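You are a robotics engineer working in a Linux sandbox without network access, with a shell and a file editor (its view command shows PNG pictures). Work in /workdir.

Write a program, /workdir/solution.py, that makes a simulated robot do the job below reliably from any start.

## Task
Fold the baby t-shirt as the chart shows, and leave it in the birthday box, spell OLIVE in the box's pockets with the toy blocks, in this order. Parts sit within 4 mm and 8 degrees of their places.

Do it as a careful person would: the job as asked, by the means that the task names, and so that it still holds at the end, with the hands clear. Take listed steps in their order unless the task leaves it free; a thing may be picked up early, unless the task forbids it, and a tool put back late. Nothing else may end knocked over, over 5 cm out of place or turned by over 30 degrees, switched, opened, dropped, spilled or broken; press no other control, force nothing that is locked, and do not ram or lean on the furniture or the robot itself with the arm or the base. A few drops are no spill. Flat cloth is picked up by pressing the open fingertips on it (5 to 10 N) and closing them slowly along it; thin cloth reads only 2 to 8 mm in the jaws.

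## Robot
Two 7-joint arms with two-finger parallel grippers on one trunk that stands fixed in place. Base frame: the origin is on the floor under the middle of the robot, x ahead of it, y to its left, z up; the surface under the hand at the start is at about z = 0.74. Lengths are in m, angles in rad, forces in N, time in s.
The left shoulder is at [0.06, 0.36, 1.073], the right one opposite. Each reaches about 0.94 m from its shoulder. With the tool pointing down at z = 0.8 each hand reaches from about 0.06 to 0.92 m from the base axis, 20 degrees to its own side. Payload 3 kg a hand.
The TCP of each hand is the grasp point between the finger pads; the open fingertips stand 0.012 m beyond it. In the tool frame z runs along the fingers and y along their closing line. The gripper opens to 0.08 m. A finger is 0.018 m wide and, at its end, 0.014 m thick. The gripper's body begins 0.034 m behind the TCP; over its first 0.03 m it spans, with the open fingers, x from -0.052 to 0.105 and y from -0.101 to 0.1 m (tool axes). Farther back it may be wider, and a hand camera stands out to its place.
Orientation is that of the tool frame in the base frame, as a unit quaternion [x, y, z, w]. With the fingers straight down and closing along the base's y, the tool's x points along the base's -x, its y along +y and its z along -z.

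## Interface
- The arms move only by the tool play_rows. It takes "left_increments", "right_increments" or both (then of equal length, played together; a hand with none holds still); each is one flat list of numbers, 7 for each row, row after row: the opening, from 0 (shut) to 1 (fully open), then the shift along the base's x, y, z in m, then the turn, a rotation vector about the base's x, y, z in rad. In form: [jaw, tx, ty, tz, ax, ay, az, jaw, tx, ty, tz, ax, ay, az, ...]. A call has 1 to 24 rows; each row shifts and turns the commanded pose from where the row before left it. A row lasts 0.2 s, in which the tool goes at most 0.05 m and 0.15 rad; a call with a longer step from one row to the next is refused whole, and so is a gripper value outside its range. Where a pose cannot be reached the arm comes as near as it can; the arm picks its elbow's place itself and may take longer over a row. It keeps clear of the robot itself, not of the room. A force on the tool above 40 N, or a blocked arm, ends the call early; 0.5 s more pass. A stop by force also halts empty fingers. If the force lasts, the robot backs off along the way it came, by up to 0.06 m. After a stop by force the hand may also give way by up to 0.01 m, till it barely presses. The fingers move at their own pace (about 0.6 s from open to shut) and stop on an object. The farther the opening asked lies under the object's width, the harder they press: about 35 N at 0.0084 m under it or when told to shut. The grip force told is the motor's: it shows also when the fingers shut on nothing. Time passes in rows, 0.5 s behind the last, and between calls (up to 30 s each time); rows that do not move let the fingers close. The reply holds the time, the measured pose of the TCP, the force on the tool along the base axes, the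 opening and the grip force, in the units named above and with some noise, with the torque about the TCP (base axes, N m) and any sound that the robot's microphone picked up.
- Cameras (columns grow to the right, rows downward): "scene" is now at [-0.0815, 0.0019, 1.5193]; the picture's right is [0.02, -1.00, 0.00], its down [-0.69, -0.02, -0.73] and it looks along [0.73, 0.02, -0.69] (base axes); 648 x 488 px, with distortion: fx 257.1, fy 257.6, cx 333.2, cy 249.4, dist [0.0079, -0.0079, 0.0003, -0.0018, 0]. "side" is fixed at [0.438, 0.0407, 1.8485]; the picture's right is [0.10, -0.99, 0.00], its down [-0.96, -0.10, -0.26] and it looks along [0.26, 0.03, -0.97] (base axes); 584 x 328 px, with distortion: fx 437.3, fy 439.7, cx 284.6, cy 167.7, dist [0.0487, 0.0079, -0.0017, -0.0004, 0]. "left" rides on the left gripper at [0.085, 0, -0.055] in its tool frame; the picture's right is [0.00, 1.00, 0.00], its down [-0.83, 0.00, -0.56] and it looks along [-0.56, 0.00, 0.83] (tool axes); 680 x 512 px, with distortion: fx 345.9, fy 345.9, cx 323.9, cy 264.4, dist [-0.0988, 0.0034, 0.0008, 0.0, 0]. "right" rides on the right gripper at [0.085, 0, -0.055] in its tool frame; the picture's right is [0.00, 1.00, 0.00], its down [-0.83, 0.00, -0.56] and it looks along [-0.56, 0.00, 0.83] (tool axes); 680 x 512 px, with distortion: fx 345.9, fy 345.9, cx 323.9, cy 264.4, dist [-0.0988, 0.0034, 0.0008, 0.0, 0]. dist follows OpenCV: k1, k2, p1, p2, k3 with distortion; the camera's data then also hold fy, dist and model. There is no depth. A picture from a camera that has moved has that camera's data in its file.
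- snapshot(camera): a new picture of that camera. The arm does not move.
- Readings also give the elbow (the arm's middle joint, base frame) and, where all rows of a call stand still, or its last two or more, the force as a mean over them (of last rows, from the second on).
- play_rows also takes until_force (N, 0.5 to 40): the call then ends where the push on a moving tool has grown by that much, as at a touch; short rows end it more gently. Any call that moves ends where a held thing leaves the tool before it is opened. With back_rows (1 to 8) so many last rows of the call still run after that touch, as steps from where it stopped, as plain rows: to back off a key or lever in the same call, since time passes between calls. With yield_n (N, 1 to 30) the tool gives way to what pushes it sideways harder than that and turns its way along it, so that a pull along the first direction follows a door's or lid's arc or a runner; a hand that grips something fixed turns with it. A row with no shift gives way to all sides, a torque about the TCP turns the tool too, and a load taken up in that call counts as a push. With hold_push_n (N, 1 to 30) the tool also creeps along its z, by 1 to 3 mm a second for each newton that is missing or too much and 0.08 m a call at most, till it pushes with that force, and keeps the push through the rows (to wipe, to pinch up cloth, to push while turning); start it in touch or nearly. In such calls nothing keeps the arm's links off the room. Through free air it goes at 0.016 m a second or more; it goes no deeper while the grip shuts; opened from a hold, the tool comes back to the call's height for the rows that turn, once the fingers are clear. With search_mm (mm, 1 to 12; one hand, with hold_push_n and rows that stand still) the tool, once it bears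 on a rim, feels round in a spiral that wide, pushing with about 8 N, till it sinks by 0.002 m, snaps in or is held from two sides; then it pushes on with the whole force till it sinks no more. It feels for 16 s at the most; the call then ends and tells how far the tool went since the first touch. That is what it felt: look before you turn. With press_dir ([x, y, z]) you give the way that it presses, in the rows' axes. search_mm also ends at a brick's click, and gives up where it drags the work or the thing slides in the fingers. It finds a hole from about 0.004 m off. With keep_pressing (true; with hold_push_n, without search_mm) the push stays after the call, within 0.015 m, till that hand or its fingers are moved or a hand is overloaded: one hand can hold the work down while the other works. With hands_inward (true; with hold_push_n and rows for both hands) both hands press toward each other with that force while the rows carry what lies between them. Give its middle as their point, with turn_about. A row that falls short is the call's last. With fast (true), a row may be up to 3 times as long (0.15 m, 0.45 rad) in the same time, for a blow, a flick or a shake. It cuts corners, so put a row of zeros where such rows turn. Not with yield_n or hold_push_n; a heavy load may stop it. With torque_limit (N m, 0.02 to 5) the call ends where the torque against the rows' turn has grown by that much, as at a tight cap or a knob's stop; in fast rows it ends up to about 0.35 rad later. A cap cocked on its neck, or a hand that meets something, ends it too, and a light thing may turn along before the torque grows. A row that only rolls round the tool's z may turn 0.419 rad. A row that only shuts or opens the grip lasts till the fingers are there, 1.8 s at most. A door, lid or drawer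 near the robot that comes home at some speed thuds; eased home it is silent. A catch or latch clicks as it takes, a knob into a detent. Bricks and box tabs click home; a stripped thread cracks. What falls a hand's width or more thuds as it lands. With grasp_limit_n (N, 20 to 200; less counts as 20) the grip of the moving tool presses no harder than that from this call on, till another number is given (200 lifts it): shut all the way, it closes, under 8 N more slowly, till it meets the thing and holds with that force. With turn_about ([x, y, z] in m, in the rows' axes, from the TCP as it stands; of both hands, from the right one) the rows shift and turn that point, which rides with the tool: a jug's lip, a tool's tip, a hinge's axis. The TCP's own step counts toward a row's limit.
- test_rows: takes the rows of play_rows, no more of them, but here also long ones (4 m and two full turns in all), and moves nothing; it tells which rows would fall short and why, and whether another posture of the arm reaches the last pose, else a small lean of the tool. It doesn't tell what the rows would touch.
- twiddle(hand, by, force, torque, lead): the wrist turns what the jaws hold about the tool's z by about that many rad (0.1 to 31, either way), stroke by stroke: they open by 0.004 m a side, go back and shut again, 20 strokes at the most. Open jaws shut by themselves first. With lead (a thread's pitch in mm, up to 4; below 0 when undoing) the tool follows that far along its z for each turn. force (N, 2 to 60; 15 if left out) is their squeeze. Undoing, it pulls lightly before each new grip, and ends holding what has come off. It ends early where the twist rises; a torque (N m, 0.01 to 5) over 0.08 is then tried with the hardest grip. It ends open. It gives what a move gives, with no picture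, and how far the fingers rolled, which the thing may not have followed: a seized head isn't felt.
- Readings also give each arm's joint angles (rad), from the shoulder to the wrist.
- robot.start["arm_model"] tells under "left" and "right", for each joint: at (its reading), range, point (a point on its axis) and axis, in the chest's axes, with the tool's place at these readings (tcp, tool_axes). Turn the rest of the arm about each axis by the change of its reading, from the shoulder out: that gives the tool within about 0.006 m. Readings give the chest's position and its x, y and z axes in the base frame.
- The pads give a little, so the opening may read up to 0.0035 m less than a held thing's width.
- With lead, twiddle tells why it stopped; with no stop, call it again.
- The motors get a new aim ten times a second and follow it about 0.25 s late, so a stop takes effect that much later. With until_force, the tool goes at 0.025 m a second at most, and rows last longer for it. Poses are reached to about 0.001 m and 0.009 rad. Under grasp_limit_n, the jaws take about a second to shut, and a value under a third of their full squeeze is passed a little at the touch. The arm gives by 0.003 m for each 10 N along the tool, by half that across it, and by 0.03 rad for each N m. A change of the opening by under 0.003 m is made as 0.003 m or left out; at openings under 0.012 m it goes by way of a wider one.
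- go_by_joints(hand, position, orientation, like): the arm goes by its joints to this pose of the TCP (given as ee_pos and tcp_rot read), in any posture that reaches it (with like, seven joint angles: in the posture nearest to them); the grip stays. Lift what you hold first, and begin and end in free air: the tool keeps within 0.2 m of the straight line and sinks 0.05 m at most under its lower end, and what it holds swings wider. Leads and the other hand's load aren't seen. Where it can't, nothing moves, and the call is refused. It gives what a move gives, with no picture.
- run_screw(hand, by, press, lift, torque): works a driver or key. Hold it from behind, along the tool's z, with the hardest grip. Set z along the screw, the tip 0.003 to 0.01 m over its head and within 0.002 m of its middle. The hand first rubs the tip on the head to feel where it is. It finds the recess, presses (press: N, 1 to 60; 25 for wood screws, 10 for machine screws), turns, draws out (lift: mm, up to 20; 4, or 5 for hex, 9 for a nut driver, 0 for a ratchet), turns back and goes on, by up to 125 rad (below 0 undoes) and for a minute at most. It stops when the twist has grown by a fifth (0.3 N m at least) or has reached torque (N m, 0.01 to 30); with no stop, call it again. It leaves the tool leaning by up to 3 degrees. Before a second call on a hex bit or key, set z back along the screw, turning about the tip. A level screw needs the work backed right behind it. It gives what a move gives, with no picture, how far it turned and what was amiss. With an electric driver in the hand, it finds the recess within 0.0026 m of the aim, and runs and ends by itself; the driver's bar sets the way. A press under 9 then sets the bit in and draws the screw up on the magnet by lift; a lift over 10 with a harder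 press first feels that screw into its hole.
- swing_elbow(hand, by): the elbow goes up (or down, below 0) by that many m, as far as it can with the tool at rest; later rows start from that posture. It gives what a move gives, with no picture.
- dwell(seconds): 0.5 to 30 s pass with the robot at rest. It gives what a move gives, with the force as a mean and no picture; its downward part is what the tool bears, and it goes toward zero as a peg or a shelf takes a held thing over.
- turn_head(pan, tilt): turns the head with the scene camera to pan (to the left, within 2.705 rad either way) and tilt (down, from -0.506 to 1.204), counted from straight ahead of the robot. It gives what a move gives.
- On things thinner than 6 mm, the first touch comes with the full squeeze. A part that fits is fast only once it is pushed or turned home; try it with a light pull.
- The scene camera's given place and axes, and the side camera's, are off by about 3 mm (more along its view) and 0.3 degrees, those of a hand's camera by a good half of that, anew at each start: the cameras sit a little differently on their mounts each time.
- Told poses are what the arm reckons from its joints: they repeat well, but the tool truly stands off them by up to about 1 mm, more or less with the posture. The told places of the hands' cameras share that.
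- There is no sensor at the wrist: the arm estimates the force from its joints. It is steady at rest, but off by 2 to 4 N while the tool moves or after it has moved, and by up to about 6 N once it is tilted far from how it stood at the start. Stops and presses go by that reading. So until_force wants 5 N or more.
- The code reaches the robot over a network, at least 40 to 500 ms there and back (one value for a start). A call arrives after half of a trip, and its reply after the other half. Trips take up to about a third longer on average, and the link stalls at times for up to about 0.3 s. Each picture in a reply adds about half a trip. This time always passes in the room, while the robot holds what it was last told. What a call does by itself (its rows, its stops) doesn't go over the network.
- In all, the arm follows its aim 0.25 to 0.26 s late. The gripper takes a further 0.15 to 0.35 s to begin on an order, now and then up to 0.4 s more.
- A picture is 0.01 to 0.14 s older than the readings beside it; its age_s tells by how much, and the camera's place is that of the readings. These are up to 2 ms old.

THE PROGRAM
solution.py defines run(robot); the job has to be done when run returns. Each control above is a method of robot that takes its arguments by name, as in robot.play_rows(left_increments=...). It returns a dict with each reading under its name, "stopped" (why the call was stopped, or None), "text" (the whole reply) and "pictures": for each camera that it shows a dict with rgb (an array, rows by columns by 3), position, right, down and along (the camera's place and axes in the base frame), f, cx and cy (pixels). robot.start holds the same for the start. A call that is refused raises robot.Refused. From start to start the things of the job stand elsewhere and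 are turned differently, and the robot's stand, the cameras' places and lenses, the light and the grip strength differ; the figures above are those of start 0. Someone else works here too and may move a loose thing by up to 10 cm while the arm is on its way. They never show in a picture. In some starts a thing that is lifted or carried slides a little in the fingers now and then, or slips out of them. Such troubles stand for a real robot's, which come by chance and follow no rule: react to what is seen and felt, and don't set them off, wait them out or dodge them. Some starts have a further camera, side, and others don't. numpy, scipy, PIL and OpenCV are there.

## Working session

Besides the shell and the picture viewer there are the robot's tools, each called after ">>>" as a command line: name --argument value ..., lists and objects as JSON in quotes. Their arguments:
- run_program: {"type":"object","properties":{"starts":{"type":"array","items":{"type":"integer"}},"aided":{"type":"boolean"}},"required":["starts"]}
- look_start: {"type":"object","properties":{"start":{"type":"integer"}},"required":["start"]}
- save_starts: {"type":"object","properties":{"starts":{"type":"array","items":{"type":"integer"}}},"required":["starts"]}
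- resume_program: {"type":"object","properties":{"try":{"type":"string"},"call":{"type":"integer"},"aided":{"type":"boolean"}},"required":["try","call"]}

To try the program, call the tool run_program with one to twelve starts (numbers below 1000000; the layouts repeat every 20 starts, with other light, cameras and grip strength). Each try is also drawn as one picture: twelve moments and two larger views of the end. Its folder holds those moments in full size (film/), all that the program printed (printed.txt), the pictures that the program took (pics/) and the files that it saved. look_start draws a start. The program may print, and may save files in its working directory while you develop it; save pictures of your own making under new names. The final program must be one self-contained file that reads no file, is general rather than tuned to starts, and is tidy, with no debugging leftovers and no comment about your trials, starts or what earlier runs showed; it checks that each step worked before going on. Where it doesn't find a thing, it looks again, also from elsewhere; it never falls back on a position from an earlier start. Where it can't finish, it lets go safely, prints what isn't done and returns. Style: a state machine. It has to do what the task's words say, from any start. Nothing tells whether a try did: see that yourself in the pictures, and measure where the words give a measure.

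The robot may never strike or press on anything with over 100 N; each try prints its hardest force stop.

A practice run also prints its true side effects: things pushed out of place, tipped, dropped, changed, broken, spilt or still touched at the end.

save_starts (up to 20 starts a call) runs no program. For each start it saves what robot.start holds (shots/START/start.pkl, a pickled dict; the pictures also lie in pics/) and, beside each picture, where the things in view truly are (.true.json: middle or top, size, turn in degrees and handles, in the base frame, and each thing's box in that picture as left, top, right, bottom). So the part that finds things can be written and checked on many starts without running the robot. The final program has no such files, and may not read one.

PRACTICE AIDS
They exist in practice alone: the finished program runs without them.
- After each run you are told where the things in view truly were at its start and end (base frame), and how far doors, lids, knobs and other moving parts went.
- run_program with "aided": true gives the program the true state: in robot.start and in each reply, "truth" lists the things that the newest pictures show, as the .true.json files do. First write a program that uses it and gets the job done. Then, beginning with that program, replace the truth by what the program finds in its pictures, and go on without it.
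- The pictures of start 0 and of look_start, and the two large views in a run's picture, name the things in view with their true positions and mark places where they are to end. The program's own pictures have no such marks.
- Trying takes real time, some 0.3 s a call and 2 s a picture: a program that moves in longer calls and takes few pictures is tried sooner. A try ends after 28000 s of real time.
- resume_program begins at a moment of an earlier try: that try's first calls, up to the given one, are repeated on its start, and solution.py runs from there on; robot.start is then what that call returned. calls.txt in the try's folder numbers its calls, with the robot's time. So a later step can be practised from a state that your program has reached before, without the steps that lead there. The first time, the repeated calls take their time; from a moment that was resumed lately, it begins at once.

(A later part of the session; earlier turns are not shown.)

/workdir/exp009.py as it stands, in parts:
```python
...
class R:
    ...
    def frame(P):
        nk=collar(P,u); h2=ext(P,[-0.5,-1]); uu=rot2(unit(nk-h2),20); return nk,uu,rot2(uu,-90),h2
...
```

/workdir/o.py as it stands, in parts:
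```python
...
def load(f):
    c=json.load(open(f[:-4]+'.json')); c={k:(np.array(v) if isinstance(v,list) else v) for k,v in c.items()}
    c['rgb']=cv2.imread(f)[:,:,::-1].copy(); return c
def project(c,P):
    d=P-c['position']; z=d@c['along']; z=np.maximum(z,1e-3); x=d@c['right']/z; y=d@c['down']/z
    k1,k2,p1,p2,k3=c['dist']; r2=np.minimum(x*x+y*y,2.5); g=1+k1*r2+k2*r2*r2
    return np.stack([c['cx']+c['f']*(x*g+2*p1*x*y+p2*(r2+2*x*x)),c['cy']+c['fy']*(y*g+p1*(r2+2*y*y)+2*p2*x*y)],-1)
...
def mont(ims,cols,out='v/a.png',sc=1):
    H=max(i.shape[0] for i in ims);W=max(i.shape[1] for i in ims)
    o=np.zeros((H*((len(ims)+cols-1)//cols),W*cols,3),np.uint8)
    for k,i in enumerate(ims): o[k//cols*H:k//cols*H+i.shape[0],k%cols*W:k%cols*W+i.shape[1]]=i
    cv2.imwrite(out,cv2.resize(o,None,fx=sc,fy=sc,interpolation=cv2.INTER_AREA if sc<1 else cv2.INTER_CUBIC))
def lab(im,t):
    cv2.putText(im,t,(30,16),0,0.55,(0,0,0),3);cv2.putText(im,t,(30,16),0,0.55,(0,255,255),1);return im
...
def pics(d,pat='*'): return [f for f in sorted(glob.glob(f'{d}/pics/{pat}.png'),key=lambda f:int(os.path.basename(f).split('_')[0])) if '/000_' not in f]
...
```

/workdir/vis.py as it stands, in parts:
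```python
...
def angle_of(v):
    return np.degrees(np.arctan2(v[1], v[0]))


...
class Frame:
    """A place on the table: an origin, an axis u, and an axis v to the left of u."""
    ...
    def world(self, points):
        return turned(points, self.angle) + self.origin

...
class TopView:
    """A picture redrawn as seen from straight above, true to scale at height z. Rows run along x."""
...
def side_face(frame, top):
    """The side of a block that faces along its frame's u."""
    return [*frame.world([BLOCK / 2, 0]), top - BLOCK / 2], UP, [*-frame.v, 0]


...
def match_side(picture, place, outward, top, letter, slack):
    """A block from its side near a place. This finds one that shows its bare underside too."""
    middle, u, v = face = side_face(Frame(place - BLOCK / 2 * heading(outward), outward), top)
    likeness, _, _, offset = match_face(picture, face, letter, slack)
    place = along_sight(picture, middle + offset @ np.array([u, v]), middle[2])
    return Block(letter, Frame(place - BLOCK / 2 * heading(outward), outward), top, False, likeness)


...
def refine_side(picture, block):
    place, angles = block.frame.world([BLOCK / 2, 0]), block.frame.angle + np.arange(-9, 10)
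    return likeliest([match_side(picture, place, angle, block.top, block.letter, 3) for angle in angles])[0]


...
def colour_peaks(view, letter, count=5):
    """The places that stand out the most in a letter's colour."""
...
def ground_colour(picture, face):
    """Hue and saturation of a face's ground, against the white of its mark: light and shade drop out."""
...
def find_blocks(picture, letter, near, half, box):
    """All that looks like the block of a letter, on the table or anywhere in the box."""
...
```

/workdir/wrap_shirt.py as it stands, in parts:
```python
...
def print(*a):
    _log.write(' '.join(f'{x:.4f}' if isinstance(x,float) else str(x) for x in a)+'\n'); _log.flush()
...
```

>>> run_program --starts '[32,33,34,35,36,37,38,39,40,44,50,89]'

```text
start 32: the program ran to its end; ended at 497 s after 255 calls; force stops 0; side effects: none; picture: runs/039_start32/film.png
truly, at the start (base frame, m): birthday box top [0.69, -0.3, 0.744], turned -90.0 degrees; baby t-shirt middle [0.769, 0.098, 0.761], its own corners (two of the hem, then the upper outer ends) [[0.739, 0.003, 0.742], [0.78, 0.033, 0.762], [0.884, 0.055, 0.743], [0.702, 0.172, 0.741]], the middle of its top edge [0.86, 0.1, 0.748], 27% lying open; red toy block middle [0.807, 0.37, 0.756], turned -69.0 degrees; orange toy block middle [0.592, 0.398, 0.756], turned -113.0 degrees; green toy block middle [0.919, 0.441, 0.756], turned -86.0 degrees; blue toy block middle [0.714, 0.345, 0.756], turned -47.0 degrees; purple toy block middle [0.803, 0.289, 0.756], turned -76.0 degrees
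truly, at the end (base frame, m): birthday box top [0.69, -0.3, 0.744], turned -90.0 degrees; baby t-shirt middle [0.693, -0.32, 0.756], its own corners (two of the hem, then the upper outer ends) [[0.666, -0.23, 0.749], [0.726, -0.242, 0.754], [0.666, -0.316, 0.753], [0.729, -0.325, 0.758]], the middle of its top edge [0.699, -0.228, 0.748], 29% lying open; red toy block middle [0.84, -0.202, 0.779], turned -90.0 degrees; orange toy block middle [0.841, -0.251, 0.779], turned -91.0 degrees; green toy block middle [0.841, -0.301, 0.779], turned -90.0 degrees; blue toy block middle [0.841, -0.349, 0.779], turned -90.0 degrees; purple toy block middle [0.842, -0.398, 0.779], turned -90.0 degrees; birthday box middle [0.725, -0.3, 0.757], turned -90.0 degrees
0 s: open_heap
31 s: spread
43 s: turn_shirt
63 s: spread
75 s: turn_shirt
95 s: spread
110 s: draw_in
123 s: draw_in
137 s: check_strip
139 s: turn_strip
150 s: turn_strip
170 s: turn_packet
192 s: turn_packet
212 s: smooth
235 s: check
247 s: check
257 s: check
    The packet is 15.4 cm wide and 18.4 cm long.
261 s: survey
270 s: choose
270 s: fetch
288 s: choose
288 s: insert
313 s: choose
313 s: fetch
332 s: choose
332 s: insert
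358 s: choose
358 s: fetch
378 s: choose
378 s: insert
405 s: choose
405 s: fetch
422 s: choose
422 s: insert
445 s: choose
445 s: fetch
464 s: choose
464 s: insert
490 s: choose
490 s: survey
Done.

start 33: the program ran to its end; ended at 627 s after 340 calls; force stops 0; side effects: none; picture: runs/039_start33/film.png
truly, at the start (base frame, m): birthday box top [0.69, -0.3, 0.744], turned -90.0 degrees; baby t-shirt middle [0.769, 0.098, 0.761], its own corners (two of the hem, then the upper outer ends) [[0.739, 0.003, 0.742], [0.78, 0.033, 0.762], [0.884, 0.055, 0.743], [0.702, 0.172, 0.741]], the middle of its top edge [0.86, 0.1, 0.748], 27% lying open; red toy block middle [0.89, 0.35, 0.756], turned -94.0 degrees; orange toy block middle [0.586, 0.448, 0.756], turned -112.0 degrees; green toy block middle [0.813, 0.473, 0.756], turned -34.0 degrees; blue toy block middle [0.794, 0.352, 0.756], turned -23.0 degrees; purple toy block middle [0.638, 0.319, 0.756], turned -67.0 degrees; birthday box middle [0.725, -0.3, 0.757], turned -90.0 degrees
truly, at the end (base frame, m): birthday box top [0.69, -0.3, 0.744], turned -90.0 degrees; baby t-shirt middle [0.691, -0.311, 0.756], its own corners (two of the hem, then the upper outer ends) [[0.68, -0.222, 0.755], [0.734, -0.229, 0.752], [0.643, -0.306, 0.754], [0.708, -0.306, 0.753]], the middle of its top edge [0.689, -0.218, 0.754], 28% lying open; red toy block middle [0.84, -0.203, 0.779], turned -90.0 degrees; orange toy block middle [0.841, -0.25, 0.779], turned -90.0 degrees; green toy block middle [0.719, 0.533, 0.756], turned 124.0 degrees; blue toy block middle [0.84, -0.348, 0.779], turned -90.0 degrees; purple toy block middle [0.841, -0.397, 0.779], turned -90.0 degrees; birthday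 box middle [0.725, -0.3, 0.757], turned -90.0 degrees
0 s: open_heap
35 s: spread
44 s: turn_shirt
66 s: spread
74 s: turn_shirt
101 s: spread
110 s: turn_shirt
138 s: spread
148 s: turn_shirt
171 s: spread
182 s: turn_shirt
200 s: spread
210 s: turn_shirt
235 s: spread
247 s: draw_in
256 s: draw_in
277 s: check_strip
279 s: turn_strip
289 s: turn_strip
307 s: turn_packet
326 s: turn_packet
348 s: smooth
367 s: check
377 s: check
    The packet is 14.9 cm wide and 18.2 cm long.
380 s: survey
389 s: choose
389 s: fetch
408 s: choose
408 s: insert
430 s: choose
430 s: fetch
448 s: choose
448 s: insert
470 s: choose
470 s: fetch
    stopped in row 2 (left hand): the held thing left the tool; the commanded pose is now the measured one
483 s: survey
504 s: choose
    [0.93 0.12 0.76] is out of the left hand's reach
505 s: survey
532 s: choose
532 s: fetch
548 s: choose
548 s: insert
567 s: choose
567 s: fetch
584 s: choose
584 s: insert
603 s: choose
603 s: survey
Not done: the I is not in its pocket.

start 34: the program ran to its end; ended at 516 s after 266 calls; force stops 0; side effects: none; picture: runs/039_start34/film.png
truly, at the start (base frame, m): birthday box top [0.69, -0.3, 0.744], turned -90.0 degrees; baby t-shirt middle [0.769, 0.098, 0.761], its own corners (two of the hem, then the upper outer ends) [[0.739, 0.003, 0.742], [0.78, 0.033, 0.762], [0.884, 0.055, 0.743], [0.702, 0.172, 0.741]], the middle of its top edge [0.86, 0.1, 0.748], 27% lying open; red toy block middle [0.847, 0.318, 0.756], turned -80.0 degrees; orange toy block middle [0.6, 0.423, 0.756], turned -100.0 degrees; green toy block middle [0.943, 0.39, 0.756], turned -99.0 degrees; blue toy block middle [0.792, 0.353, 0.756], turned -72.0 degrees; purple toy block middle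 [0.713, 0.449, 0.756], turned -136.0 degrees; birthday box middle [0.725, -0.3, 0.757], turned -90.0 degrees
truly, at the end (base frame, m): birthday box top [0.69, -0.3, 0.744], turned -90.0 degrees; baby t-shirt middle [0.693, -0.31, 0.756], its own corners (two of the hem, then the upper outer ends) [[0.663, -0.234, 0.755], [0.727, -0.227, 0.754], [0.657, -0.307, 0.753], [0.703, -0.307, 0.755]], the middle of its top edge [0.699, -0.219, 0.746], 29% lying open; red toy block middle [0.841, -0.202, 0.779], turned -90.0 degrees; orange toy block middle [0.842, -0.25, 0.779], turned -91.0 degrees; green toy block middle [0.841, -0.299, 0.779], turned -90.0 degrees; blue toy block middle [0.842, -0.349, 0.779], turned -90.0 degrees; purple toy block middle [0.841, -0.397, 0.779], turned -90.0 degrees; birthday box middle [0.725, -0.3, 0.757], turned -90.0 degrees
0 s: open_heap
24 s: spread
35 s: turn_shirt
54 s: spread
66 s: turn_shirt
84 s: spread
99 s: draw_in
110 s: draw_in
142 s: check_strip
144 s: turn_strip
155 s: turn_strip
174 s: turn_packet
196 s: turn_packet
214 s: smooth
237 s: check
248 s: check
    The packet is 15.1 cm wide and 18.2 cm long.
252 s: survey
263 s: choose
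263 s: fetch
286 s: choose
286 s: insert
312 s: choose
312 s: fetch
330 s: choose
330 s: insert
355 s: choose
355 s: fetch
374 s: choose
374 s: fetch
393 s: choose
393 s: insert
401 s: choose
401 s: insert
421 s: choose
421 s: insert
442 s: choose
442 s: fetch
    stopped in row 7 (left hand): the held thing left the tool; the commanded pose is now the measured one
457 s: survey
464 s: choose
464 s: fetch
481 s: choose
481 s: insert
509 s: choose
509 s: survey
Done.

start 35: the program ran to its end; ended at 558 s after 298 calls; force stops 0; side effects: none; picture: runs/039_start35/film.png
truly, at the start (base frame, m): birthday box top [0.69, -0.3, 0.744], turned -90.0 degrees; baby t-shirt middle [0.769, 0.097, 0.761], its own corners (two of the hem, then the upper outer ends) [[0.739, 0.002, 0.742], [0.781, 0.033, 0.762], [0.884, 0.055, 0.743], [0.702, 0.171, 0.741]], the middle of its top edge [0.86, 0.099, 0.748], 27% lying open; red toy block middle [0.84, 0.305, 0.756], turned -45.0 degrees; orange toy block middle [0.59, 0.45, 0.756], turned -92.0 degrees; green toy block middle [0.906, 0.368, 0.756], turned -52.0 degrees; blue toy block middle [0.686, 0.297, 0.756], turned -66.0 degrees; purple toy block middle [0.738, 0.444, 0.756], turned -100.0 degrees; birthday box middle [0.725, -0.3, 0.757], turned -90.0 degrees
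truly, at the end (base frame, m): birthday box top [0.69, -0.3, 0.744], turned -90.0 degrees; baby t-shirt middle [0.693, -0.317, 0.755], its own corners (two of the hem, then the upper outer ends) [[0.681, -0.232, 0.754], [0.729, -0.236, 0.758], [0.655, -0.33, 0.753], [0.724, -0.318, 0.757]], the middle of its top edge [0.69, -0.223, 0.755], 29% lying open; red toy block middle [0.841, -0.202, 0.779], turned 90.0 degrees; orange toy block middle [0.842, -0.252, 0.779], turned -91.0 degrees; green toy block middle [0.841, -0.301, 0.779], turned -89.0 degrees; blue toy block middle [0.841, -0.35, 0.779], turned -90.0 degrees; purple toy block middle [0.84, -0.398, 0.779], turned -91.0 degrees; birthday box middle [0.725, -0.3, 0.757], turned -90.0 degrees
0 s: open_heap
24 s: spread
34 s: turn_shirt
52 s: spread
64 s: turn_shirt
84 s: spread
99 s: draw_in
109 s: draw_in
123 s: check_strip
125 s: turn_strip
136 s: turn_strip
155 s: turn_packet
175 s: turn_packet
193 s: smooth
217 s: check
229 s: check
    The packet is 15.0 cm wide and 18.0 cm long.
232 s: survey
242 s: choose
242 s: fetch
    stopped in row 4 (left hand): the held thing left the tool; the commanded pose is now the measured one
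261 s: survey
280 s: choose
280 s: fetch
298 s: choose
298 s: roll
347 s: survey
359 s: choose
359 s: insert
380 s: choose
380 s: fetch
399 s: choose
399 s: insert
424 s: choose
424 s: fetch
444 s: choose
444 s: insert
452 s: choose
452 s: insert
469 s: choose
469 s: fetch
487 s: choose
487 s: insert
511 s: choose
511 s: fetch
529 s: choose
529 s: insert
551 s: choose
551 s: survey
Done.

start 36: the program ran to its end; ended at 457 s after 242 calls; force stops 0; side effects: none; picture: runs/039_start36/film.png
truly, at the start (base frame, m): birthday box top [0.69, -0.3, 0.744], turned -90.0 degrees; baby t-shirt middle [0.769, 0.098, 0.761], its own corners (two of the hem, then the upper outer ends) [[0.739, 0.003, 0.742], [0.78, 0.033, 0.762], [0.884, 0.055, 0.743], [0.702, 0.172, 0.741]], the middle of its top edge [0.86, 0.1, 0.748], 27% lying open; red toy block middle [0.746, 0.296, 0.756], turned -58.0 degrees; orange toy block middle [0.57, 0.31, 0.756], turned -121.0 degrees; green toy block middle [0.828, 0.392, 0.756], turned -59.0 degrees; blue toy block middle [0.761, 0.48, 0.756], turned -51.0 degrees; purple toy block middle [0.672, 0.362, 0.756], turned -140.0 degrees
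truly, at the end (base frame, m): birthday box top [0.69, -0.3, 0.744], turned -90.0 degrees; baby t-shirt middle [0.691, -0.304, 0.756], its own corners (two of the hem, then the upper outer ends) [[0.658, -0.224, 0.756], [0.708, -0.224, 0.757], [0.656, -0.303, 0.753], [0.724, -0.29, 0.757]], the middle of its top edge [0.696, -0.212, 0.758], 28% lying open; red toy block middle [0.841, -0.202, 0.779], turned -90.0 degrees; orange toy block middle [0.841, -0.25, 0.779], turned -90.0 degrees; green toy block middle [0.841, -0.3, 0.779], turned -91.0 degrees; blue toy block middle [0.842, -0.349, 0.779], turned -90.0 degrees; purple toy block middle [0.841, -0.397, 0.779], turned -91.0 degrees; birthday box middle [0.725, -0.3, 0.757], turned -90.0 degrees
0 s: open_heap
26 s: spread
36 s: turn_shirt
58 s: spread
69 s: turn_shirt
93 s: spread
109 s: draw_in
118 s: draw_in
137 s: check_strip
139 s: turn_strip
150 s: turn_strip
169 s: turn_packet
191 s: turn_packet
209 s: smooth
231 s: check
    The packet is 14.8 cm wide and 18.1 cm long.
236 s: survey
246 s: choose
246 s: fetch
263 s: choose
263 s: insert
284 s: choose
284 s: fetch
301 s: choose
301 s: insert
326 s: choose
326 s: fetch
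344 s: choose
344 s: insert
367 s: choose
367 s: fetch
386 s: choose
386 s: insert
410 s: choose
410 s: fetch
427 s: choose
427 s: insert
451 s: choose
451 s: survey
Done.

start 37: the program ran to its end; ended at 605 s after 294 calls; force stops 0; side effects: none; picture: runs/039_start37/film.png
truly, at the start (base frame, m): birthday box top [0.69, -0.3, 0.744], turned -90.0 degrees; baby t-shirt middle [0.769, 0.098, 0.761], its own corners (two of the hem, then the upper outer ends) [[0.739, 0.003, 0.742], [0.78, 0.033, 0.762], [0.884, 0.055, 0.743], [0.702, 0.172, 0.741]], the middle of its top edge [0.86, 0.1, 0.748], 27% lying open; red toy block middle [0.736, 0.36, 0.756], turned -87.0 degrees; orange toy block middle [0.591, 0.4, 0.756], turned -131.0 degrees; green toy block middle [0.861, 0.382, 0.756], turned -83.0 degrees; blue toy block middle [0.765, 0.474, 0.756], turned -43.0 degrees; purple toy block middle [0.673, 0.341, 0.756], turned -102.0 degrees
truly, at the end (base frame, m): birthday box top [0.686, -0.292, 0.744], turned -90.0 degrees; baby t-shirt middle [0.686, -0.312, 0.756], its own corners (two of the hem, then the upper outer ends) [[0.653, -0.227, 0.751], [0.699, -0.225, 0.751], [0.661, -0.333, 0.752], [0.731, -0.297, 0.758]], the middle of its top edge [0.695, -0.219, 0.752], 27% lying open; red toy block middle [0.838, -0.195, 0.779], turned -90.0 degrees; orange toy block middle [0.838, -0.242, 0.779], turned -90.0 degrees; green toy block middle [0.838, -0.292, 0.779], turned -90.0 degrees; blue toy block middle [0.838, -0.341, 0.779], turned -90.0 degrees; purple toy block middle [0.837, -0.389, 0.779], turned -90.0 degrees; birthday box middle [0.721, -0.292, 0.757], turned -90.0 degrees
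0 s: open_heap
26 s: spread
38 s: turn_shirt
58 s: spread
71 s: turn_shirt
94 s: spread
107 s: turn_shirt
142 s: spread
155 s: turn_shirt
174 s: spread
195 s: draw_in
205 s: draw_in
220 s: check_strip
223 s: turn_strip
233 s: turn_strip
254 s: turn_packet
276 s: turn_packet
297 s: smooth
321 s: check
333 s: check
    The packet is 14.7 cm wide and 18.2 cm long.
336 s: survey
347 s: choose
347 s: fetch
364 s: choose
364 s: insert
388 s: choose
388 s: fetch
406 s: choose
406 s: insert
    the block does not sit in its pocket
442 s: survey
449 s: choose
449 s: fetch
469 s: choose
469 s: insert
495 s: choose
495 s: fetch
513 s: choose
513 s: insert
    the jaws did not shut on a block
529 s: survey
537 s: choose
537 s: insert
559 s: choose
559 s: fetch
576 s: choose
576 s: insert
598 s: choose
598 s: survey
Done.

start 38: the program ran to its end; ended at 577 s after 291 calls; force stops 0; side effects: none; picture: runs/039_start38/film.png
truly, at the start (base frame, m): birthday box top [0.69, -0.3, 0.744], turned -90.0 degrees; baby t-shirt middle [0.769, 0.097, 0.761], its own corners (two of the hem, then the upper outer ends) [[0.739, 0.002, 0.742], [0.781, 0.033, 0.762], [0.884, 0.055, 0.743], [0.702, 0.171, 0.741]], the middle of its top edge [0.86, 0.099, 0.748], 27% lying open; red toy block middle [0.805, 0.309, 0.756], turned -81.0 degrees; orange toy block middle [0.735, 0.358, 0.756], turned -121.0 degrees; green toy block middle [0.866, 0.415, 0.756], turned -95.0 degrees; blue toy block middle [0.637, 0.357, 0.756], turned -6.0 degrees; purple toy block middle [0.776, 0.416, 0.756], turned -77.0 degrees; birthday box middle [0.725, -0.3, 0.757], turned -90.0 degrees
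truly, at the end (base frame, m): birthday box top [0.695, -0.304, 0.744], turned -88.0 degrees; baby t-shirt middle [0.697, -0.314, 0.755], its own corners (two of the hem, then the upper outer ends) [[0.668, -0.238, 0.752], [0.735, -0.228, 0.752], [0.656, -0.325, 0.753], [0.738, -0.298, 0.759]], the middle of its top edge [0.702, -0.222, 0.746], 28% lying open; red toy block middle [0.843, -0.202, 0.779], turned -88.0 degrees; orange toy block middle [0.844, -0.251, 0.779], turned -88.0 degrees; green toy block middle [0.845, -0.3, 0.779], turned -87.0 degrees; blue toy block middle [0.848, -0.348, 0.779], turned -88.0 degrees; purple toy block middle [0.849, -0.398, 0.779], turned -88.0 degrees; birthday box middle [0.73, -0.303, 0.757], turned -88.0 degrees
0 s: open_heap
30 s: spread
40 s: turn_shirt
60 s: spread
71 s: turn_shirt
95 s: spread
111 s: draw_in
121 s: draw_in
136 s: check_strip
139 s: turn_strip
149 s: turn_strip
170 s: turn_packet
191 s: turn_packet
205 s: turn_packet
222 s: smooth
242 s: check
253 s: check
    The packet is 15.0 cm wide and 18.3 cm long.
256 s: survey
266 s: choose
266 s: fetch
284 s: choose
284 s: insert
    stopped in row 6 (right hand): the held thing left the tool; the commanded pose is now the measured one
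300 s: survey
311 s: choose
311 s: insert
349 s: choose
349 s: fetch
367 s: choose
367 s: insert
406 s: choose
406 s: fetch
    stopped in row 2 (left hand): the held thing left the tool; the commanded pose is now the measured one
420 s: survey
429 s: choose
429 s: fetch
449 s: choose
449 s: insert
490 s: choose
490 s: fetch
507 s: choose
507 s: insert
514 s: choose
514 s: insert
532 s: choose
532 s: fetch
549 s: choose
549 s: insert
571 s: choose
571 s: survey
Done.

start 39: the program ran to its end; ended at 452 s after 249 calls; force stops 0; side effects: none; picture: runs/039_start39/film.png
truly, at the start (base frame, m): birthday box top [0.69, -0.3, 0.744], turned -90.0 degrees; baby t-shirt middle [0.769, 0.097, 0.761], its own corners (two of the hem, then the upper outer ends) [[0.739, 0.002, 0.742], [0.781, 0.033, 0.762], [0.884, 0.055, 0.743], [0.702, 0.171, 0.741]], the middle of its top edge [0.86, 0.099, 0.748], 27% lying open; red toy block middle [0.704, 0.292, 0.756], turned -53.0 degrees; orange toy block middle [0.563, 0.425, 0.756], turned -131.0 degrees; green toy block middle [0.84, 0.346, 0.756], turned -81.0 degrees; blue toy block middle [0.866, 0.417, 0.756], turned -20.0 degrees; purple toy block middle [0.77, 0.412, 0.756], turned -68.0 degrees; birthday box middle [0.725, -0.3, 0.757], turned -90.0 degrees
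truly, at the end (base frame, m): birthday box top [0.69, -0.3, 0.744], turned -90.0 degrees; baby t-shirt middle [0.692, -0.322, 0.756], its own corners (two of the hem, then the upper outer ends) [[0.684, -0.247, 0.761], [0.717, -0.242, 0.757], [0.651, -0.32, 0.756], [0.715, -0.323, 0.756]], the middle of its top edge [0.698, -0.23, 0.749], 28% lying open; red toy block middle [0.841, -0.203, 0.779], turned -90.0 degrees; orange toy block middle [0.842, -0.251, 0.779], turned -90.0 degrees; green toy block middle [0.841, -0.3, 0.779], turned -90.0 degrees; blue toy block middle [0.841, -0.35, 0.779], turned -90.0 degrees; purple toy block middle [0.841, -0.398, 0.779], turned -91.0 degrees; birthday box middle [0.725, -0.3, 0.757], turned -90.0 degrees
0 s: open_heap
26 s: spread
37 s: turn_shirt
75 s: spread
87 s: turn_shirt
109 s: spread
128 s: draw_in
137 s: draw_in
156 s: check_strip
158 s: turn_strip
166 s: turn_strip
184 s: turn_packet
205 s: turn_packet
224 s: smooth
244 s: check
    The packet is 14.9 cm wide and 17.9 cm long.
249 s: survey
258 s: choose
258 s: fetch
272 s: choose
272 s: insert
292 s: choose
292 s: fetch
308 s: choose
308 s: insert
329 s: choose
329 s: fetch
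344 s: choose
344 s: insert
366 s: choose
366 s: fetch
384 s: choose
384 s: insert
409 s: choose
409 s: fetch
426 s: choose
426 s: insert
447 s: choose
447 s: survey
Done.

start 40: the program ran to its end; ended at 635 s after 318 calls; force stops 0; side effects: none; picture: runs/039_start40/film.png
truly, at the start (base frame, m): birthday box top [0.69, -0.3, 0.744], turned -90.0 degrees; baby t-shirt middle [0.769, 0.097, 0.761], its own corners (two of the hem, then the upper outer ends) [[0.739, 0.002, 0.742], [0.781, 0.033, 0.762], [0.884, 0.055, 0.743], [0.702, 0.171, 0.741]], the middle of its top edge [0.86, 0.099, 0.748], 27% lying open; red toy block middle [0.803, 0.411, 0.756], turned -82.0 degrees; orange toy block middle [0.664, 0.36, 0.756], turned -123.0 degrees; green toy block middle [0.767, 0.354, 0.756], turned -94.0 degrees; blue toy block middle [0.732, 0.477, 0.756], turned -71.0 degrees; purple toy block middle [0.638, 0.446, 0.756], turned -115.0 degrees
truly, at the end (base frame, m): birthday box top [0.69, -0.3, 0.744], turned -90.0 degrees; baby t-shirt middle [0.689, -0.307, 0.756], its own corners (two of the hem, then the upper outer ends) [[0.657, -0.231, 0.755], [0.71, -0.22, 0.752], [0.64, -0.302, 0.756], [0.707, -0.297, 0.756]], the middle of its top edge [0.7, -0.214, 0.752], 28% lying open; red toy block middle [0.841, -0.203, 0.779], turned -91.0 degrees; orange toy block middle [0.84, -0.251, 0.779], turned -90.0 degrees; green toy block middle [0.841, -0.301, 0.779], turned -91.0 degrees; blue toy block middle [0.84, -0.349, 0.779], turned -90.0 degrees; purple toy block middle [0.841, -0.398, 0.779], turned -90.0 degrees; birthday box middle [0.725, -0.3, 0.757], turned -90.0 degrees
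0 s: open_heap
40 s: spread
51 s: turn_shirt
73 s: spread
85 s: turn_shirt
106 s: spread
123 s: draw_in
133 s: draw_in
152 s: check_strip
155 s: turn_strip
167 s: turn_strip
186 s: turn_packet
210 s: turn_packet
228 s: smooth
252 s: check
264 s: check
275 s: check
    The packet is 14.5 cm wide and 18.2 cm long.
279 s: survey
289 s: choose
289 s: fetch
309 s: choose
309 s: insert
331 s: choose
331 s: fetch
351 s: choose
351 s: insert
376 s: choose
376 s: fetch
394 s: choose
394 s: insert
    stopped in row 2 (right hand): the held thing left the tool; the commanded pose is now the measured one
412 s: survey
428 s: choose
428 s: roll
486 s: survey
495 s: choose
495 s: insert
518 s: choose
518 s: fetch
    stopped in row 9 (left hand): the held thing left the tool; the commanded pose is now the measured one
536 s: survey
545 s: choose
545 s: fetch
562 s: choose
562 s: insert
585 s: choose
585 s: fetch
604 s: choose
604 s: insert
629 s: choose
629 s: survey
Done.

start 44: the program ran to its end; ended at 610 s after 351 calls; force stops 1, the hardest at 40 N; side effects: none; picture: runs/039_start44/film.png
truly, at the start (base frame, m): birthday box top [0.69, -0.3, 0.744], turned -90.0 degrees; baby t-shirt middle [0.769, 0.097, 0.761], its own corners (two of the hem, then the upper outer ends) [[0.739, 0.002, 0.742], [0.781, 0.033, 0.762], [0.884, 0.055, 0.743], [0.702, 0.171, 0.741]], the middle of its top edge [0.86, 0.099, 0.748], 27% lying open; red toy block middle [0.719, 0.331, 0.756], turned -79.0 degrees; orange toy block middle [0.581, 0.294, 0.756], turned -93.0 degrees; green toy block middle [0.908, 0.329, 0.756], turned -85.0 degrees; blue toy block middle [0.604, 0.453, 0.756], turned -32.0 degrees; purple toy block middle [0.747, 0.459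, 0.756], turned -68.0 degrees; birthday box middle [0.725, -0.3, 0.757], turned -90.0 degrees
truly, at the end (base frame, m): birthday box top [0.691, -0.301, 0.744], turned -90.0 degrees; baby t-shirt middle [0.692, -0.306, 0.756], its own corners (two of the hem, then the upper outer ends) [[0.683, -0.226, 0.752], [0.724, -0.224, 0.754], [0.65, -0.309, 0.754], [0.718, -0.309, 0.757]], the middle of its top edge [0.685, -0.216, 0.748], 27% lying open; red toy block middle [0.842, -0.203, 0.779], turned -91.0 degrees; orange toy block middle [0.843, -0.252, 0.779], turned -91.0 degrees; green toy block middle [0.842, -0.301, 0.779], turned -89.0 degrees; blue toy block middle [0.842, -0.35, 0.779], turned -91.0 degrees; purple toy block middle [0.841, -0.399, 0.779], turned -91.0 degrees; birthday box middle [0.726, -0.301, 0.757], turned -90.0 degrees
0 s: open_heap
22 s: spread
32 s: turn_shirt
51 s: spread
61 s: turn_shirt
80 s: spread
94 s: draw_in
103 s: draw_in
116 s: check_strip
118 s: turn_strip
128 s: turn_strip
147 s: turn_packet
167 s: turn_packet
184 s: smooth
202 s: check
    The packet is 14.9 cm wide and 17.8 cm long.
207 s: survey
216 s: choose
216 s: fetch
232 s: choose
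232 s: insert
270 s: choose
270 s: fetch
286 s: choose
286 s: insert
306 s: choose
306 s: fetch
324 s: choose
324 s: insert
347 s: choose
347 s: fetch
    stopped in row 9 (left hand): the held thing left the tool; the commanded pose is now the measured one
361 s: survey
376 s: choose
376 s: fetch
391 s: choose
391 s: roll
    stopped in row 20 (right hand): the force on the tool passed its limit at 40 N (the readings are from after the stop); the commanded pose is now the measured one
404 s: survey
417 s: choose
417 s: roll
462 s: survey
479 s: choose
479 s: roll
517 s: survey
525 s: choose
525 s: fetch
547 s: choose
547 s: insert
567 s: choose
567 s: fetch
582 s: choose
582 s: insert
605 s: choose
605 s: survey
Done.

start 50: the program ran to its end; ended at 444 s after 250 calls; force stops 0; side effects: none; picture: runs/039_start50/film.png
truly, at the start (base frame, m): birthday box top [0.69, -0.3, 0.744], turned -90.0 degrees; baby t-shirt middle [0.769, 0.098, 0.761], its own corners (two of the hem, then the upper outer ends) [[0.739, 0.003, 0.742], [0.78, 0.033, 0.762], [0.884, 0.055, 0.743], [0.702, 0.172, 0.741]], the middle of its top edge [0.86, 0.1, 0.748], 27% lying open; red toy block middle [0.785, 0.329, 0.756], turned -59.0 degrees; orange toy block middle [0.661, 0.353, 0.756], turned -101.0 degrees; green toy block middle [0.944, 0.369, 0.756], turned -50.0 degrees; blue toy block middle [0.599, 0.433, 0.756], turned -4.0 degrees; purple toy block middle [0.725, 0.413, 0.756], turned -114.0 degrees; birthday box middle [0.725, -0.3, 0.757], turned -90.0 degrees
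truly, at the end (base frame, m): birthday box top [0.69, -0.3, 0.744], turned -90.0 degrees; baby t-shirt middle [0.691, -0.313, 0.756], its own corners (two of the hem, then the upper outer ends) [[0.682, -0.236, 0.753], [0.728, -0.23, 0.755], [0.652, -0.304, 0.757], [0.715, -0.303, 0.753]], the middle of its top edge [0.683, -0.221, 0.749], 28% lying open; red toy block middle [0.841, -0.201, 0.779], turned -91.0 degrees; orange toy block middle [0.841, -0.251, 0.779], turned -90.0 degrees; green toy block middle [0.841, -0.3, 0.779], turned -90.0 degrees; blue toy block middle [0.842, -0.349, 0.779], turned -90.0 degrees; purple toy block middle [0.841, -0.397, 0.779], turned -90.0 degrees; birthday box middle [0.725, -0.3, 0.757], turned -90.0 degrees
0 s: open_heap
28 s: spread
40 s: turn_shirt
68 s: spread
79 s: turn_shirt
98 s: spread
112 s: draw_in
123 s: draw_in
138 s: check_strip
139 s: turn_strip
149 s: turn_strip
171 s: turn_packet
190 s: turn_packet
206 s: smooth
228 s: check
    The packet is 15.2 cm wide and 18.4 cm long.
233 s: survey
242 s: choose
242 s: fetch
258 s: choose
258 s: insert
278 s: choose
278 s: fetch
295 s: choose
295 s: insert
317 s: choose
317 s: fetch
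336 s: choose
336 s: insert
344 s: choose
344 s: insert
361 s: choose
361 s: fetch
378 s: choose
378 s: insert
399 s: choose
399 s: fetch
416 s: choose
416 s: insert
439 s: choose
439 s: survey
Done.

start 89: the program ran to its end; ended at 648 s after 310 calls; force stops 0; side effects: none; picture: runs/039_start89/film.png
truly, at the start (base frame, m): birthday box top [0.69, -0.5, 0.744], turned -90.0 degrees; baby t-shirt middle [0.769, -0.102, 0.761], its own corners (two of the hem, then the upper outer ends) [[0.739, -0.197, 0.742], [0.78, -0.167, 0.762], [0.884, -0.145, 0.743], [0.702, -0.028, 0.741]], the middle of its top edge [0.86, -0.1, 0.748], 27% lying open; red toy block middle [0.75, 0.15, 0.756], turned -89.0 degrees; orange toy block middle [0.593, 0.129, 0.756], turned -155.0 degrees; green toy block middle [0.826, 0.268, 0.756], turned -83.0 degrees; blue toy block middle [0.693, 0.092, 0.756], turned -37.0 degrees; purple toy block middle [0.675, 0.244, 0.756], turned -118.0 degrees; birthday box middle [0.725, -0.5, 0.757], turned -90.0 degrees
truly, at the end (base frame, m): birthday box top [0.689, -0.499, 0.744], turned -90.0 degrees; baby t-shirt middle [0.689, -0.508, 0.755], its own corners (two of the hem, then the upper outer ends) [[0.687, -0.428, 0.755], [0.73, -0.432, 0.756], [0.653, -0.511, 0.753], [0.704, -0.502, 0.754]], the middle of its top edge [0.692, -0.414, 0.746], 28% lying open; red toy block middle [0.84, -0.402, 0.779], turned -91.0 degrees; orange toy block middle [0.839, -0.45, 0.779], turned -90.0 degrees; green toy block middle [0.839, -0.5, 0.779], turned -91.0 degrees; blue toy block middle [0.839, -0.548, 0.779], turned -90.0 degrees; purple toy block middle [0.839, -0.597, 0.779], turned -90.0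 degrees; birthday box middle [0.724, -0.499, 0.757], turned -90.0 degrees
0 s: open_heap
27 s: spread
39 s: turn_shirt
    a pinch missed the cloth
63 s: turn_shirt
90 s: spread
102 s: turn_shirt
129 s: spread
155 s: draw_in
167 s: draw_in
182 s: check_strip
184 s: turn_strip
196 s: turn_strip
216 s: turn_packet
238 s: turn_packet
257 s: smooth
283 s: check
    The packet is 14.6 cm wide and 18.4 cm long.
288 s: survey
299 s: choose
299 s: fetch
319 s: choose
319 s: insert
345 s: choose
345 s: insert
    stopped in row 12 (right hand): the held thing left the tool; the commanded pose is now the measured one
364 s: survey
374 s: choose
374 s: insert
398 s: choose
398 s: fetch
419 s: choose
419 s: insert
445 s: choose
445 s: insert
    stopped in row 6 (right hand): the held thing left the tool; the commanded pose is now the measured one
463 s: survey
482 s: choose
482 s: fetch
501 s: choose
501 s: roll
552 s: survey
564 s: choose
564 s: insert
592 s: choose
592 s: fetch
612 s: choose
612 s: insert
641 s: choose
641 s: survey
Done.
```

```bash
cd /workdir && awk '$2>468 && $2<535' runs/039_start33/calls.txt | grep snapshot | tr '\n' ';'; ls runs/039_start33/pics | grep png | tail -32 | tr '\n' ' '; python3 - <<'P'
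import o,cv2,numpy as np
fs=o.pics('runs/039_start33'); 
sel=fs[-32:-18]
ims=[o.lab(cv2.resize(cv2.rotate(cv2.imread(f),cv2.ROTATE_180),None,fx=0.55,fy=0.55,interpolation=cv2.INTER_AREA),f.split('/')[-1]) for f in sel]
o.mont(ims,4)
P
```

```text
237 469.9 s snapshot;239 473.6 s snapshot;248 486.5 s snapshot;250 489.9 s snapshot;252 494.2 s snapshot;254 497.9 s snapshot;256 500.8 s snapshot;258 504.4 s snapshot;262 510.5 s snapshot;264 513.9 s snapshot;266 518.2 s snapshot;268 522.2 s snapshot;270 524.4 s snapshot;272 528.1 s snapshot;274 531.8 s snapshot;266_right.png 273_right.png 279_right.png 281_left.png 291_right.png 293_left.png 295_right.png 297_left.png 299_right.png 301_left.png 305_right.png 308_left.png 310_right.png 312_left.png 314_right.png 316_left.png 318_right.png 320_left.png 332_right.png 338_right.png 344_right.png 347_left.png 358_right.png 364_right.png 371_right.png 374_right.png 376_left.png 378_right.png 380_left.png 382_right.png 384_left.png 386_right.png 
```

View /workdir/v/a.png

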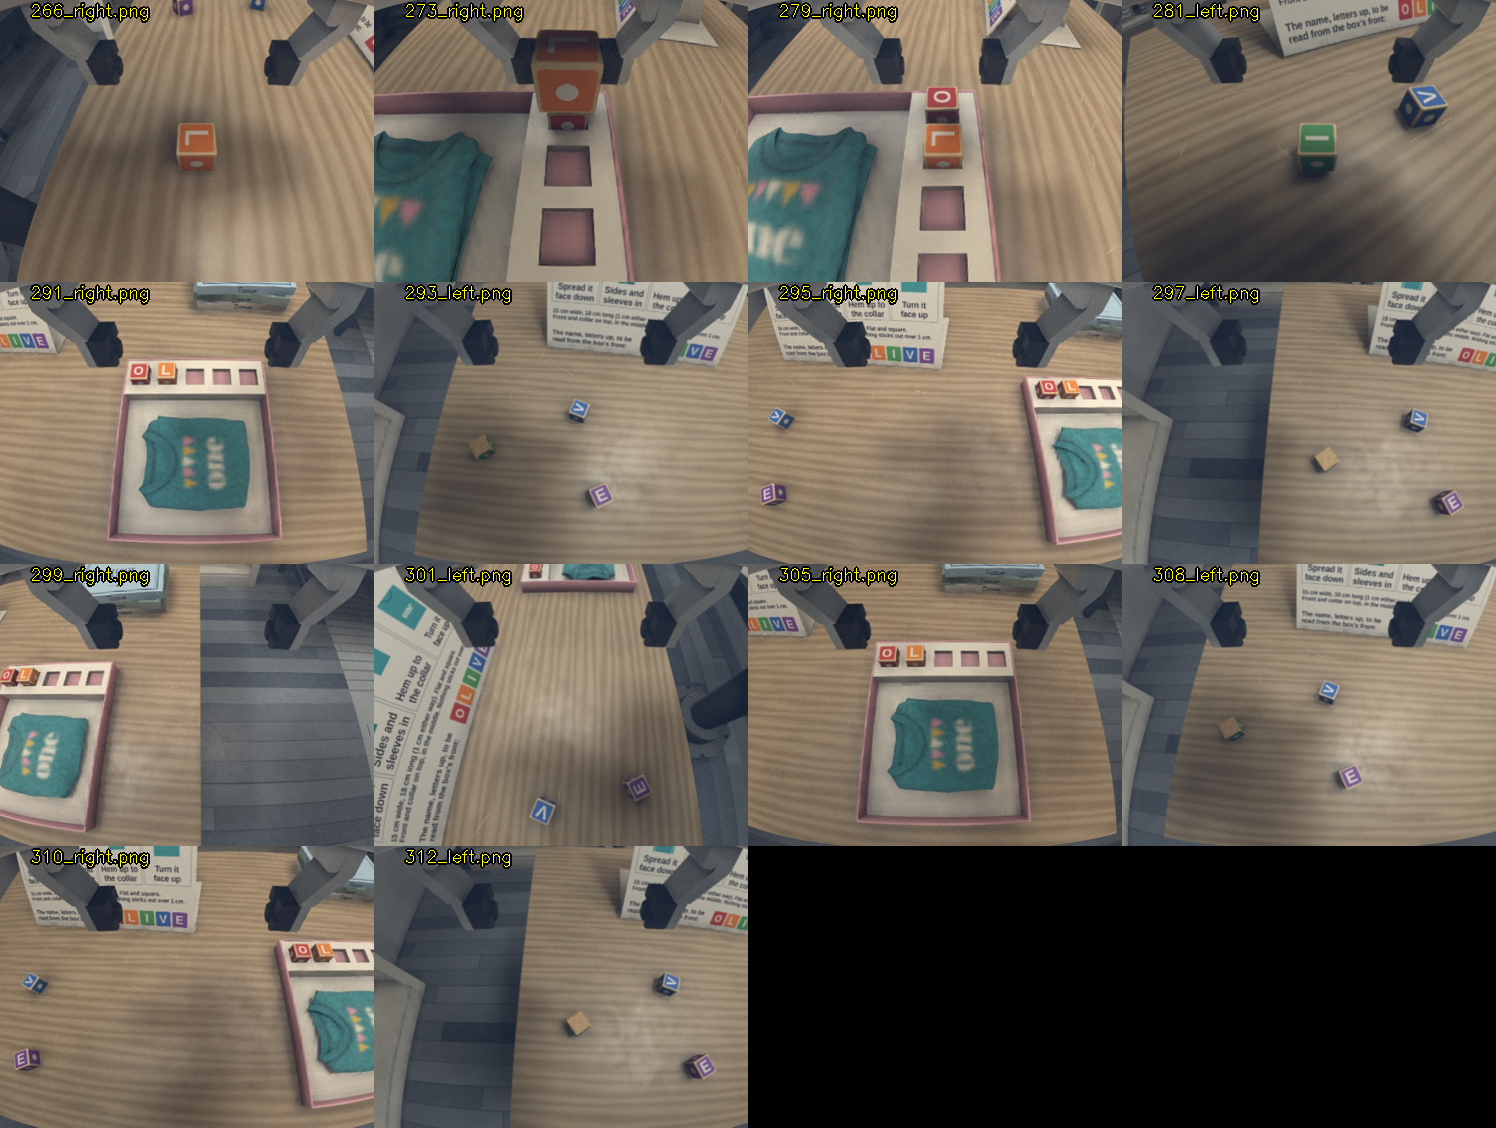

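```bash
cd /workdir && cat > t17.py <<'E'
import o,numpy as np,vis as S,cv2
box=S.Frame((0.841,-0.3),0); d='runs/039_start33/pics/'; ims=[]
np.set_printoptions(precision=3,suppress=True)
for f in ['293_left','295_right','297_left','301_left','308_left','312_left','316_left','318_right','320_left']:
    p=o.load(d+f+'.png'); v=S.TopView(p,S.ON_TABLE,(0.75,p['position'][1]),(0.24,0.34),0.002)
    pk=S.colour_peaks(v,'I'); print(f,p['position'],'peaks',pk.tolist() if 0 else np.round(pk,2).tolist())
    print('   found',[(np.round(b.frame.origin,3).tolist(),round(b.top,3),b.letter_up,round(b.likeness,2)) for b in S.find_blocks(p,'I',(0.75,p['position'][1]),(0.24,0.34),box)])
    c=np.array([0.719,0.533])
    for k in range(4):
        fr=S.Frame(c,124+90*k); 
        if (p['position'][:2]-c)@fr.u>0.03 and abs(p['position'][1]-0.533)<0.34:
            b=S.refine_side(p,S.match_side(p,fr.world([0.016,0]),fr.angle,S.ON_TABLE,'I',8)); print('   side',fr.angle,round(b.likeness,2),b.frame.origin,np.round(S.ground_colour(p,S.side_face(b.frame,b.top)),2))
    u,w=S.project(p,np.array([*c,0.756])).astype(int)
    if 40<u<640 and 40<w<470: ims.append(o.lab(cv2.resize(cv2.convertScaleAbs(p['rgb'][w-40:w+40,u-40:u+40,::-1],alpha=2),None,fx=3,fy=3),f))
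o.mont(ims,6)
E
python3 t17.py; awk '$2>390 && $2<406' runs/039_start44/calls.txt | tr '\n' ';'
```

```text
293_left [0.639 0.371 1.101] peaks [[0.94, 0.11]]
   found []
   side 214.0 0.84 [0.718 0.533] [100.18   0.39]
   side 304.0 0.66 [0.718 0.533] [64.52  0.3 ]
295_right [ 0.637 -0.002  1.095] peaks [[0.95, 0.11]]
   found []
297_left [0.66  0.551 1.1  ] peaks []
   found []
   side 124.0 0.47 [0.719 0.534] [122.14   0.03]
   side 214.0 0.45 [0.717 0.534] [83.88  0.14]
301_left [0.75  0.3   1.101] peaks [[0.95, 0.12]]
   found [([0.948, 0.117], 0.772, True, 0.76), ([0.948, 0.117], 0.772, True, 0.76)]
   side 214.0 0.0 [0.727 0.515] [0. 0.]
   side 304.0 0.0 [0.731 0.533] [0. 0.]
308_left [0.639 0.373 1.1  ] peaks [[0.94, 0.11]]
   found []
   side 214.0 0.84 [0.718 0.533] [111.25   0.35]
   side 304.0 0.66 [0.718 0.533] [69.4   0.31]
312_left [0.66  0.55  1.101] peaks []
   found []
   side 124.0 0.44 [0.719 0.534] [58.15  0.11]
   side 214.0 0.41 [0.718 0.533] [90.08  0.12]
316_left [0.751 0.3   1.1  ] peaks [[0.95, 0.12]]
   found []
   side 214.0 0.0 [0.727 0.515] [0. 0.]
   side 304.0 0.0 [0.731 0.533] [0. 0.]
318_right [ 0.75  -0.301  1.099] peaks []
   found []
320_left [0.714 0.382 0.902] peaks [[0.97, 0.1]]
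   found []
   side 214.0 0.0 [0.726 0.512] [0. 0.]
   side 304.0 0.21 [0.719 0.524] [0. 0.]
217 390.9 s play_rows;218 392.1 s play_rows;219 392.2 s snapshot;220 394.8 s play_rows;221 394.8 s snapshot;222 401.8 s play_rows;223 402.9 s play_rows;224 403.8 s play_rows;
```

View /workdir/v/a.png

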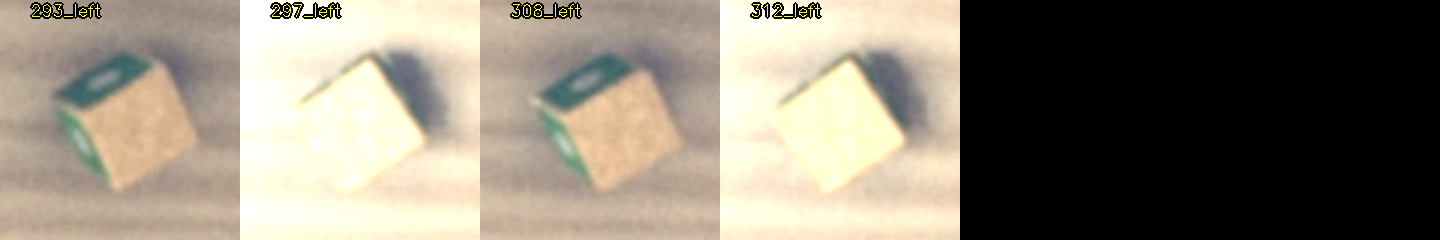

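```bash
cd /workdir && ls runs/039_start44; ls runs/039_start44/film | head -20; python3 - <<'P'
import o,cv2,numpy as np,json,vis as S
np.set_printoptions(precision=3,suppress=True)
fs=o.pics('runs/039_start44'); snaps=[l.split() for l in open('runs/039_start44/calls.txt') if 'snapshot' in l]
print(len(fs),len(snaps)); ims=[]
for f,s in zip(fs,snaps):
    if 360<float(s[1])<440:
        p=o.load(f); print(s[:2],f.split('/')[-1],p['position'],'yaw',round(S.angle_of(-p['along'][:2])))
        ims.append(o.lab(cv2.resize(cv2.rotate(cv2.imread(f),cv2.ROTATE_180),None,fx=0.42,fy=0.42,interpolation=cv2.INTER_AREA),s[1]+f.split('/')[-1][3:]))
o.mont(ims,5)
P
cat exp017.py | cut -c1-220
```

```text
calls.txt
film
film.png
pics
printed.txt
solution.py
00_0s.png
01_27s.png
02_60s.png
03_86s.png
04_113s.png
05_145s.png
06_192s.png
07_242s.png
08_313s.png
09_390s.png
10_511s.png
11_610s.png
65 65
['201', '366.1'] 237_right.png [ 0.663 -0.299  1.079] yaw 180
['203', '369.4'] 239_left.png [0.638 0.367 1.1  ] yaw 180
['205', '373.3'] 242_right.png [ 0.637 -0.004  1.096] yaw -177
['207', '376.4'] 244_left.png [0.66  0.548 1.101] yaw -180
['209', '379.6'] 246_left.png [0.582 0.243 0.901] yaw 122
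['219', '392.2'] 257_left.png [0.66  0.085 0.902] yaw 90
['221', '394.8'] 259_left.png [0.582 0.078 0.885] yaw 135
['227', '407.1'] 265_right.png [ 0.66  -0.303  1.079] yaw 180
['229', '410.0'] 267_left.png [0.64  0.365 1.1  ] yaw 179
['231', '414.0'] 270_right.png [ 0.637 -0.001  1.096] yaw -177
['233', '417.2'] 272_left.png [0.66 0.55 1.1 ] yaw -180
['235', '420.4'] 274_right.png [ 0.657 -0.085  0.902] yaw -92
['237', '424.2'] 276_right.png [0.766 0.034 0.884] yaw 19
['240', '429.4'] 279_right.png [ 0.582 -0.077  0.885] yaw -136
IDS.update({29:[0.5908, -0.3212, 1.0407],49:[0.5285, -0.2181, 1.0253]})
V={0:dict(),1:dict(RESPREAD=(0.26,0.08,0.075,0.3)),2:dict(RESPREAD=(0.28,0.07,0.06,0.3),SLEEVE_SHIFT=0.0),3:dict(SLEEVE_SHIFT=0.024),
   4:dict(RESPREAD=(0.27,0.07,0.06,0.32),FAR_LINES=(0.076,0.075)),5:dict(RESPREAD=(0.265,0.07,0.07,0.32),SLEEVE_SHIFT=0.02),6:dict(RESPREAD=(0.27,0.08,0.08,0.3),FAR_LINES=(0.074,0.075)),
   8:dict(SLEEVE_SHIFT=0.0,FOLD_INSET=0.002),10:dict(RESPREAD=(0.26,0.07,0.06,0.3),END_LEAN=25),
   9:dict(),29:dict(FOLD_INSET=0.0,FOLD_OPENING=0.25),49:dict(FOLD_INSET=0.01,FOLD_OPENING=0.3,END_LEAN=30)}
_run=run
def run(robot):
    k=sid(robot); t0=time.time()
    print('exp',k,V[k])
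    for n,v in V[k].items(): setattr(FoldShirt,n,v)
    _run(Spy(robot))
    print('real',time.time()-t0)
```

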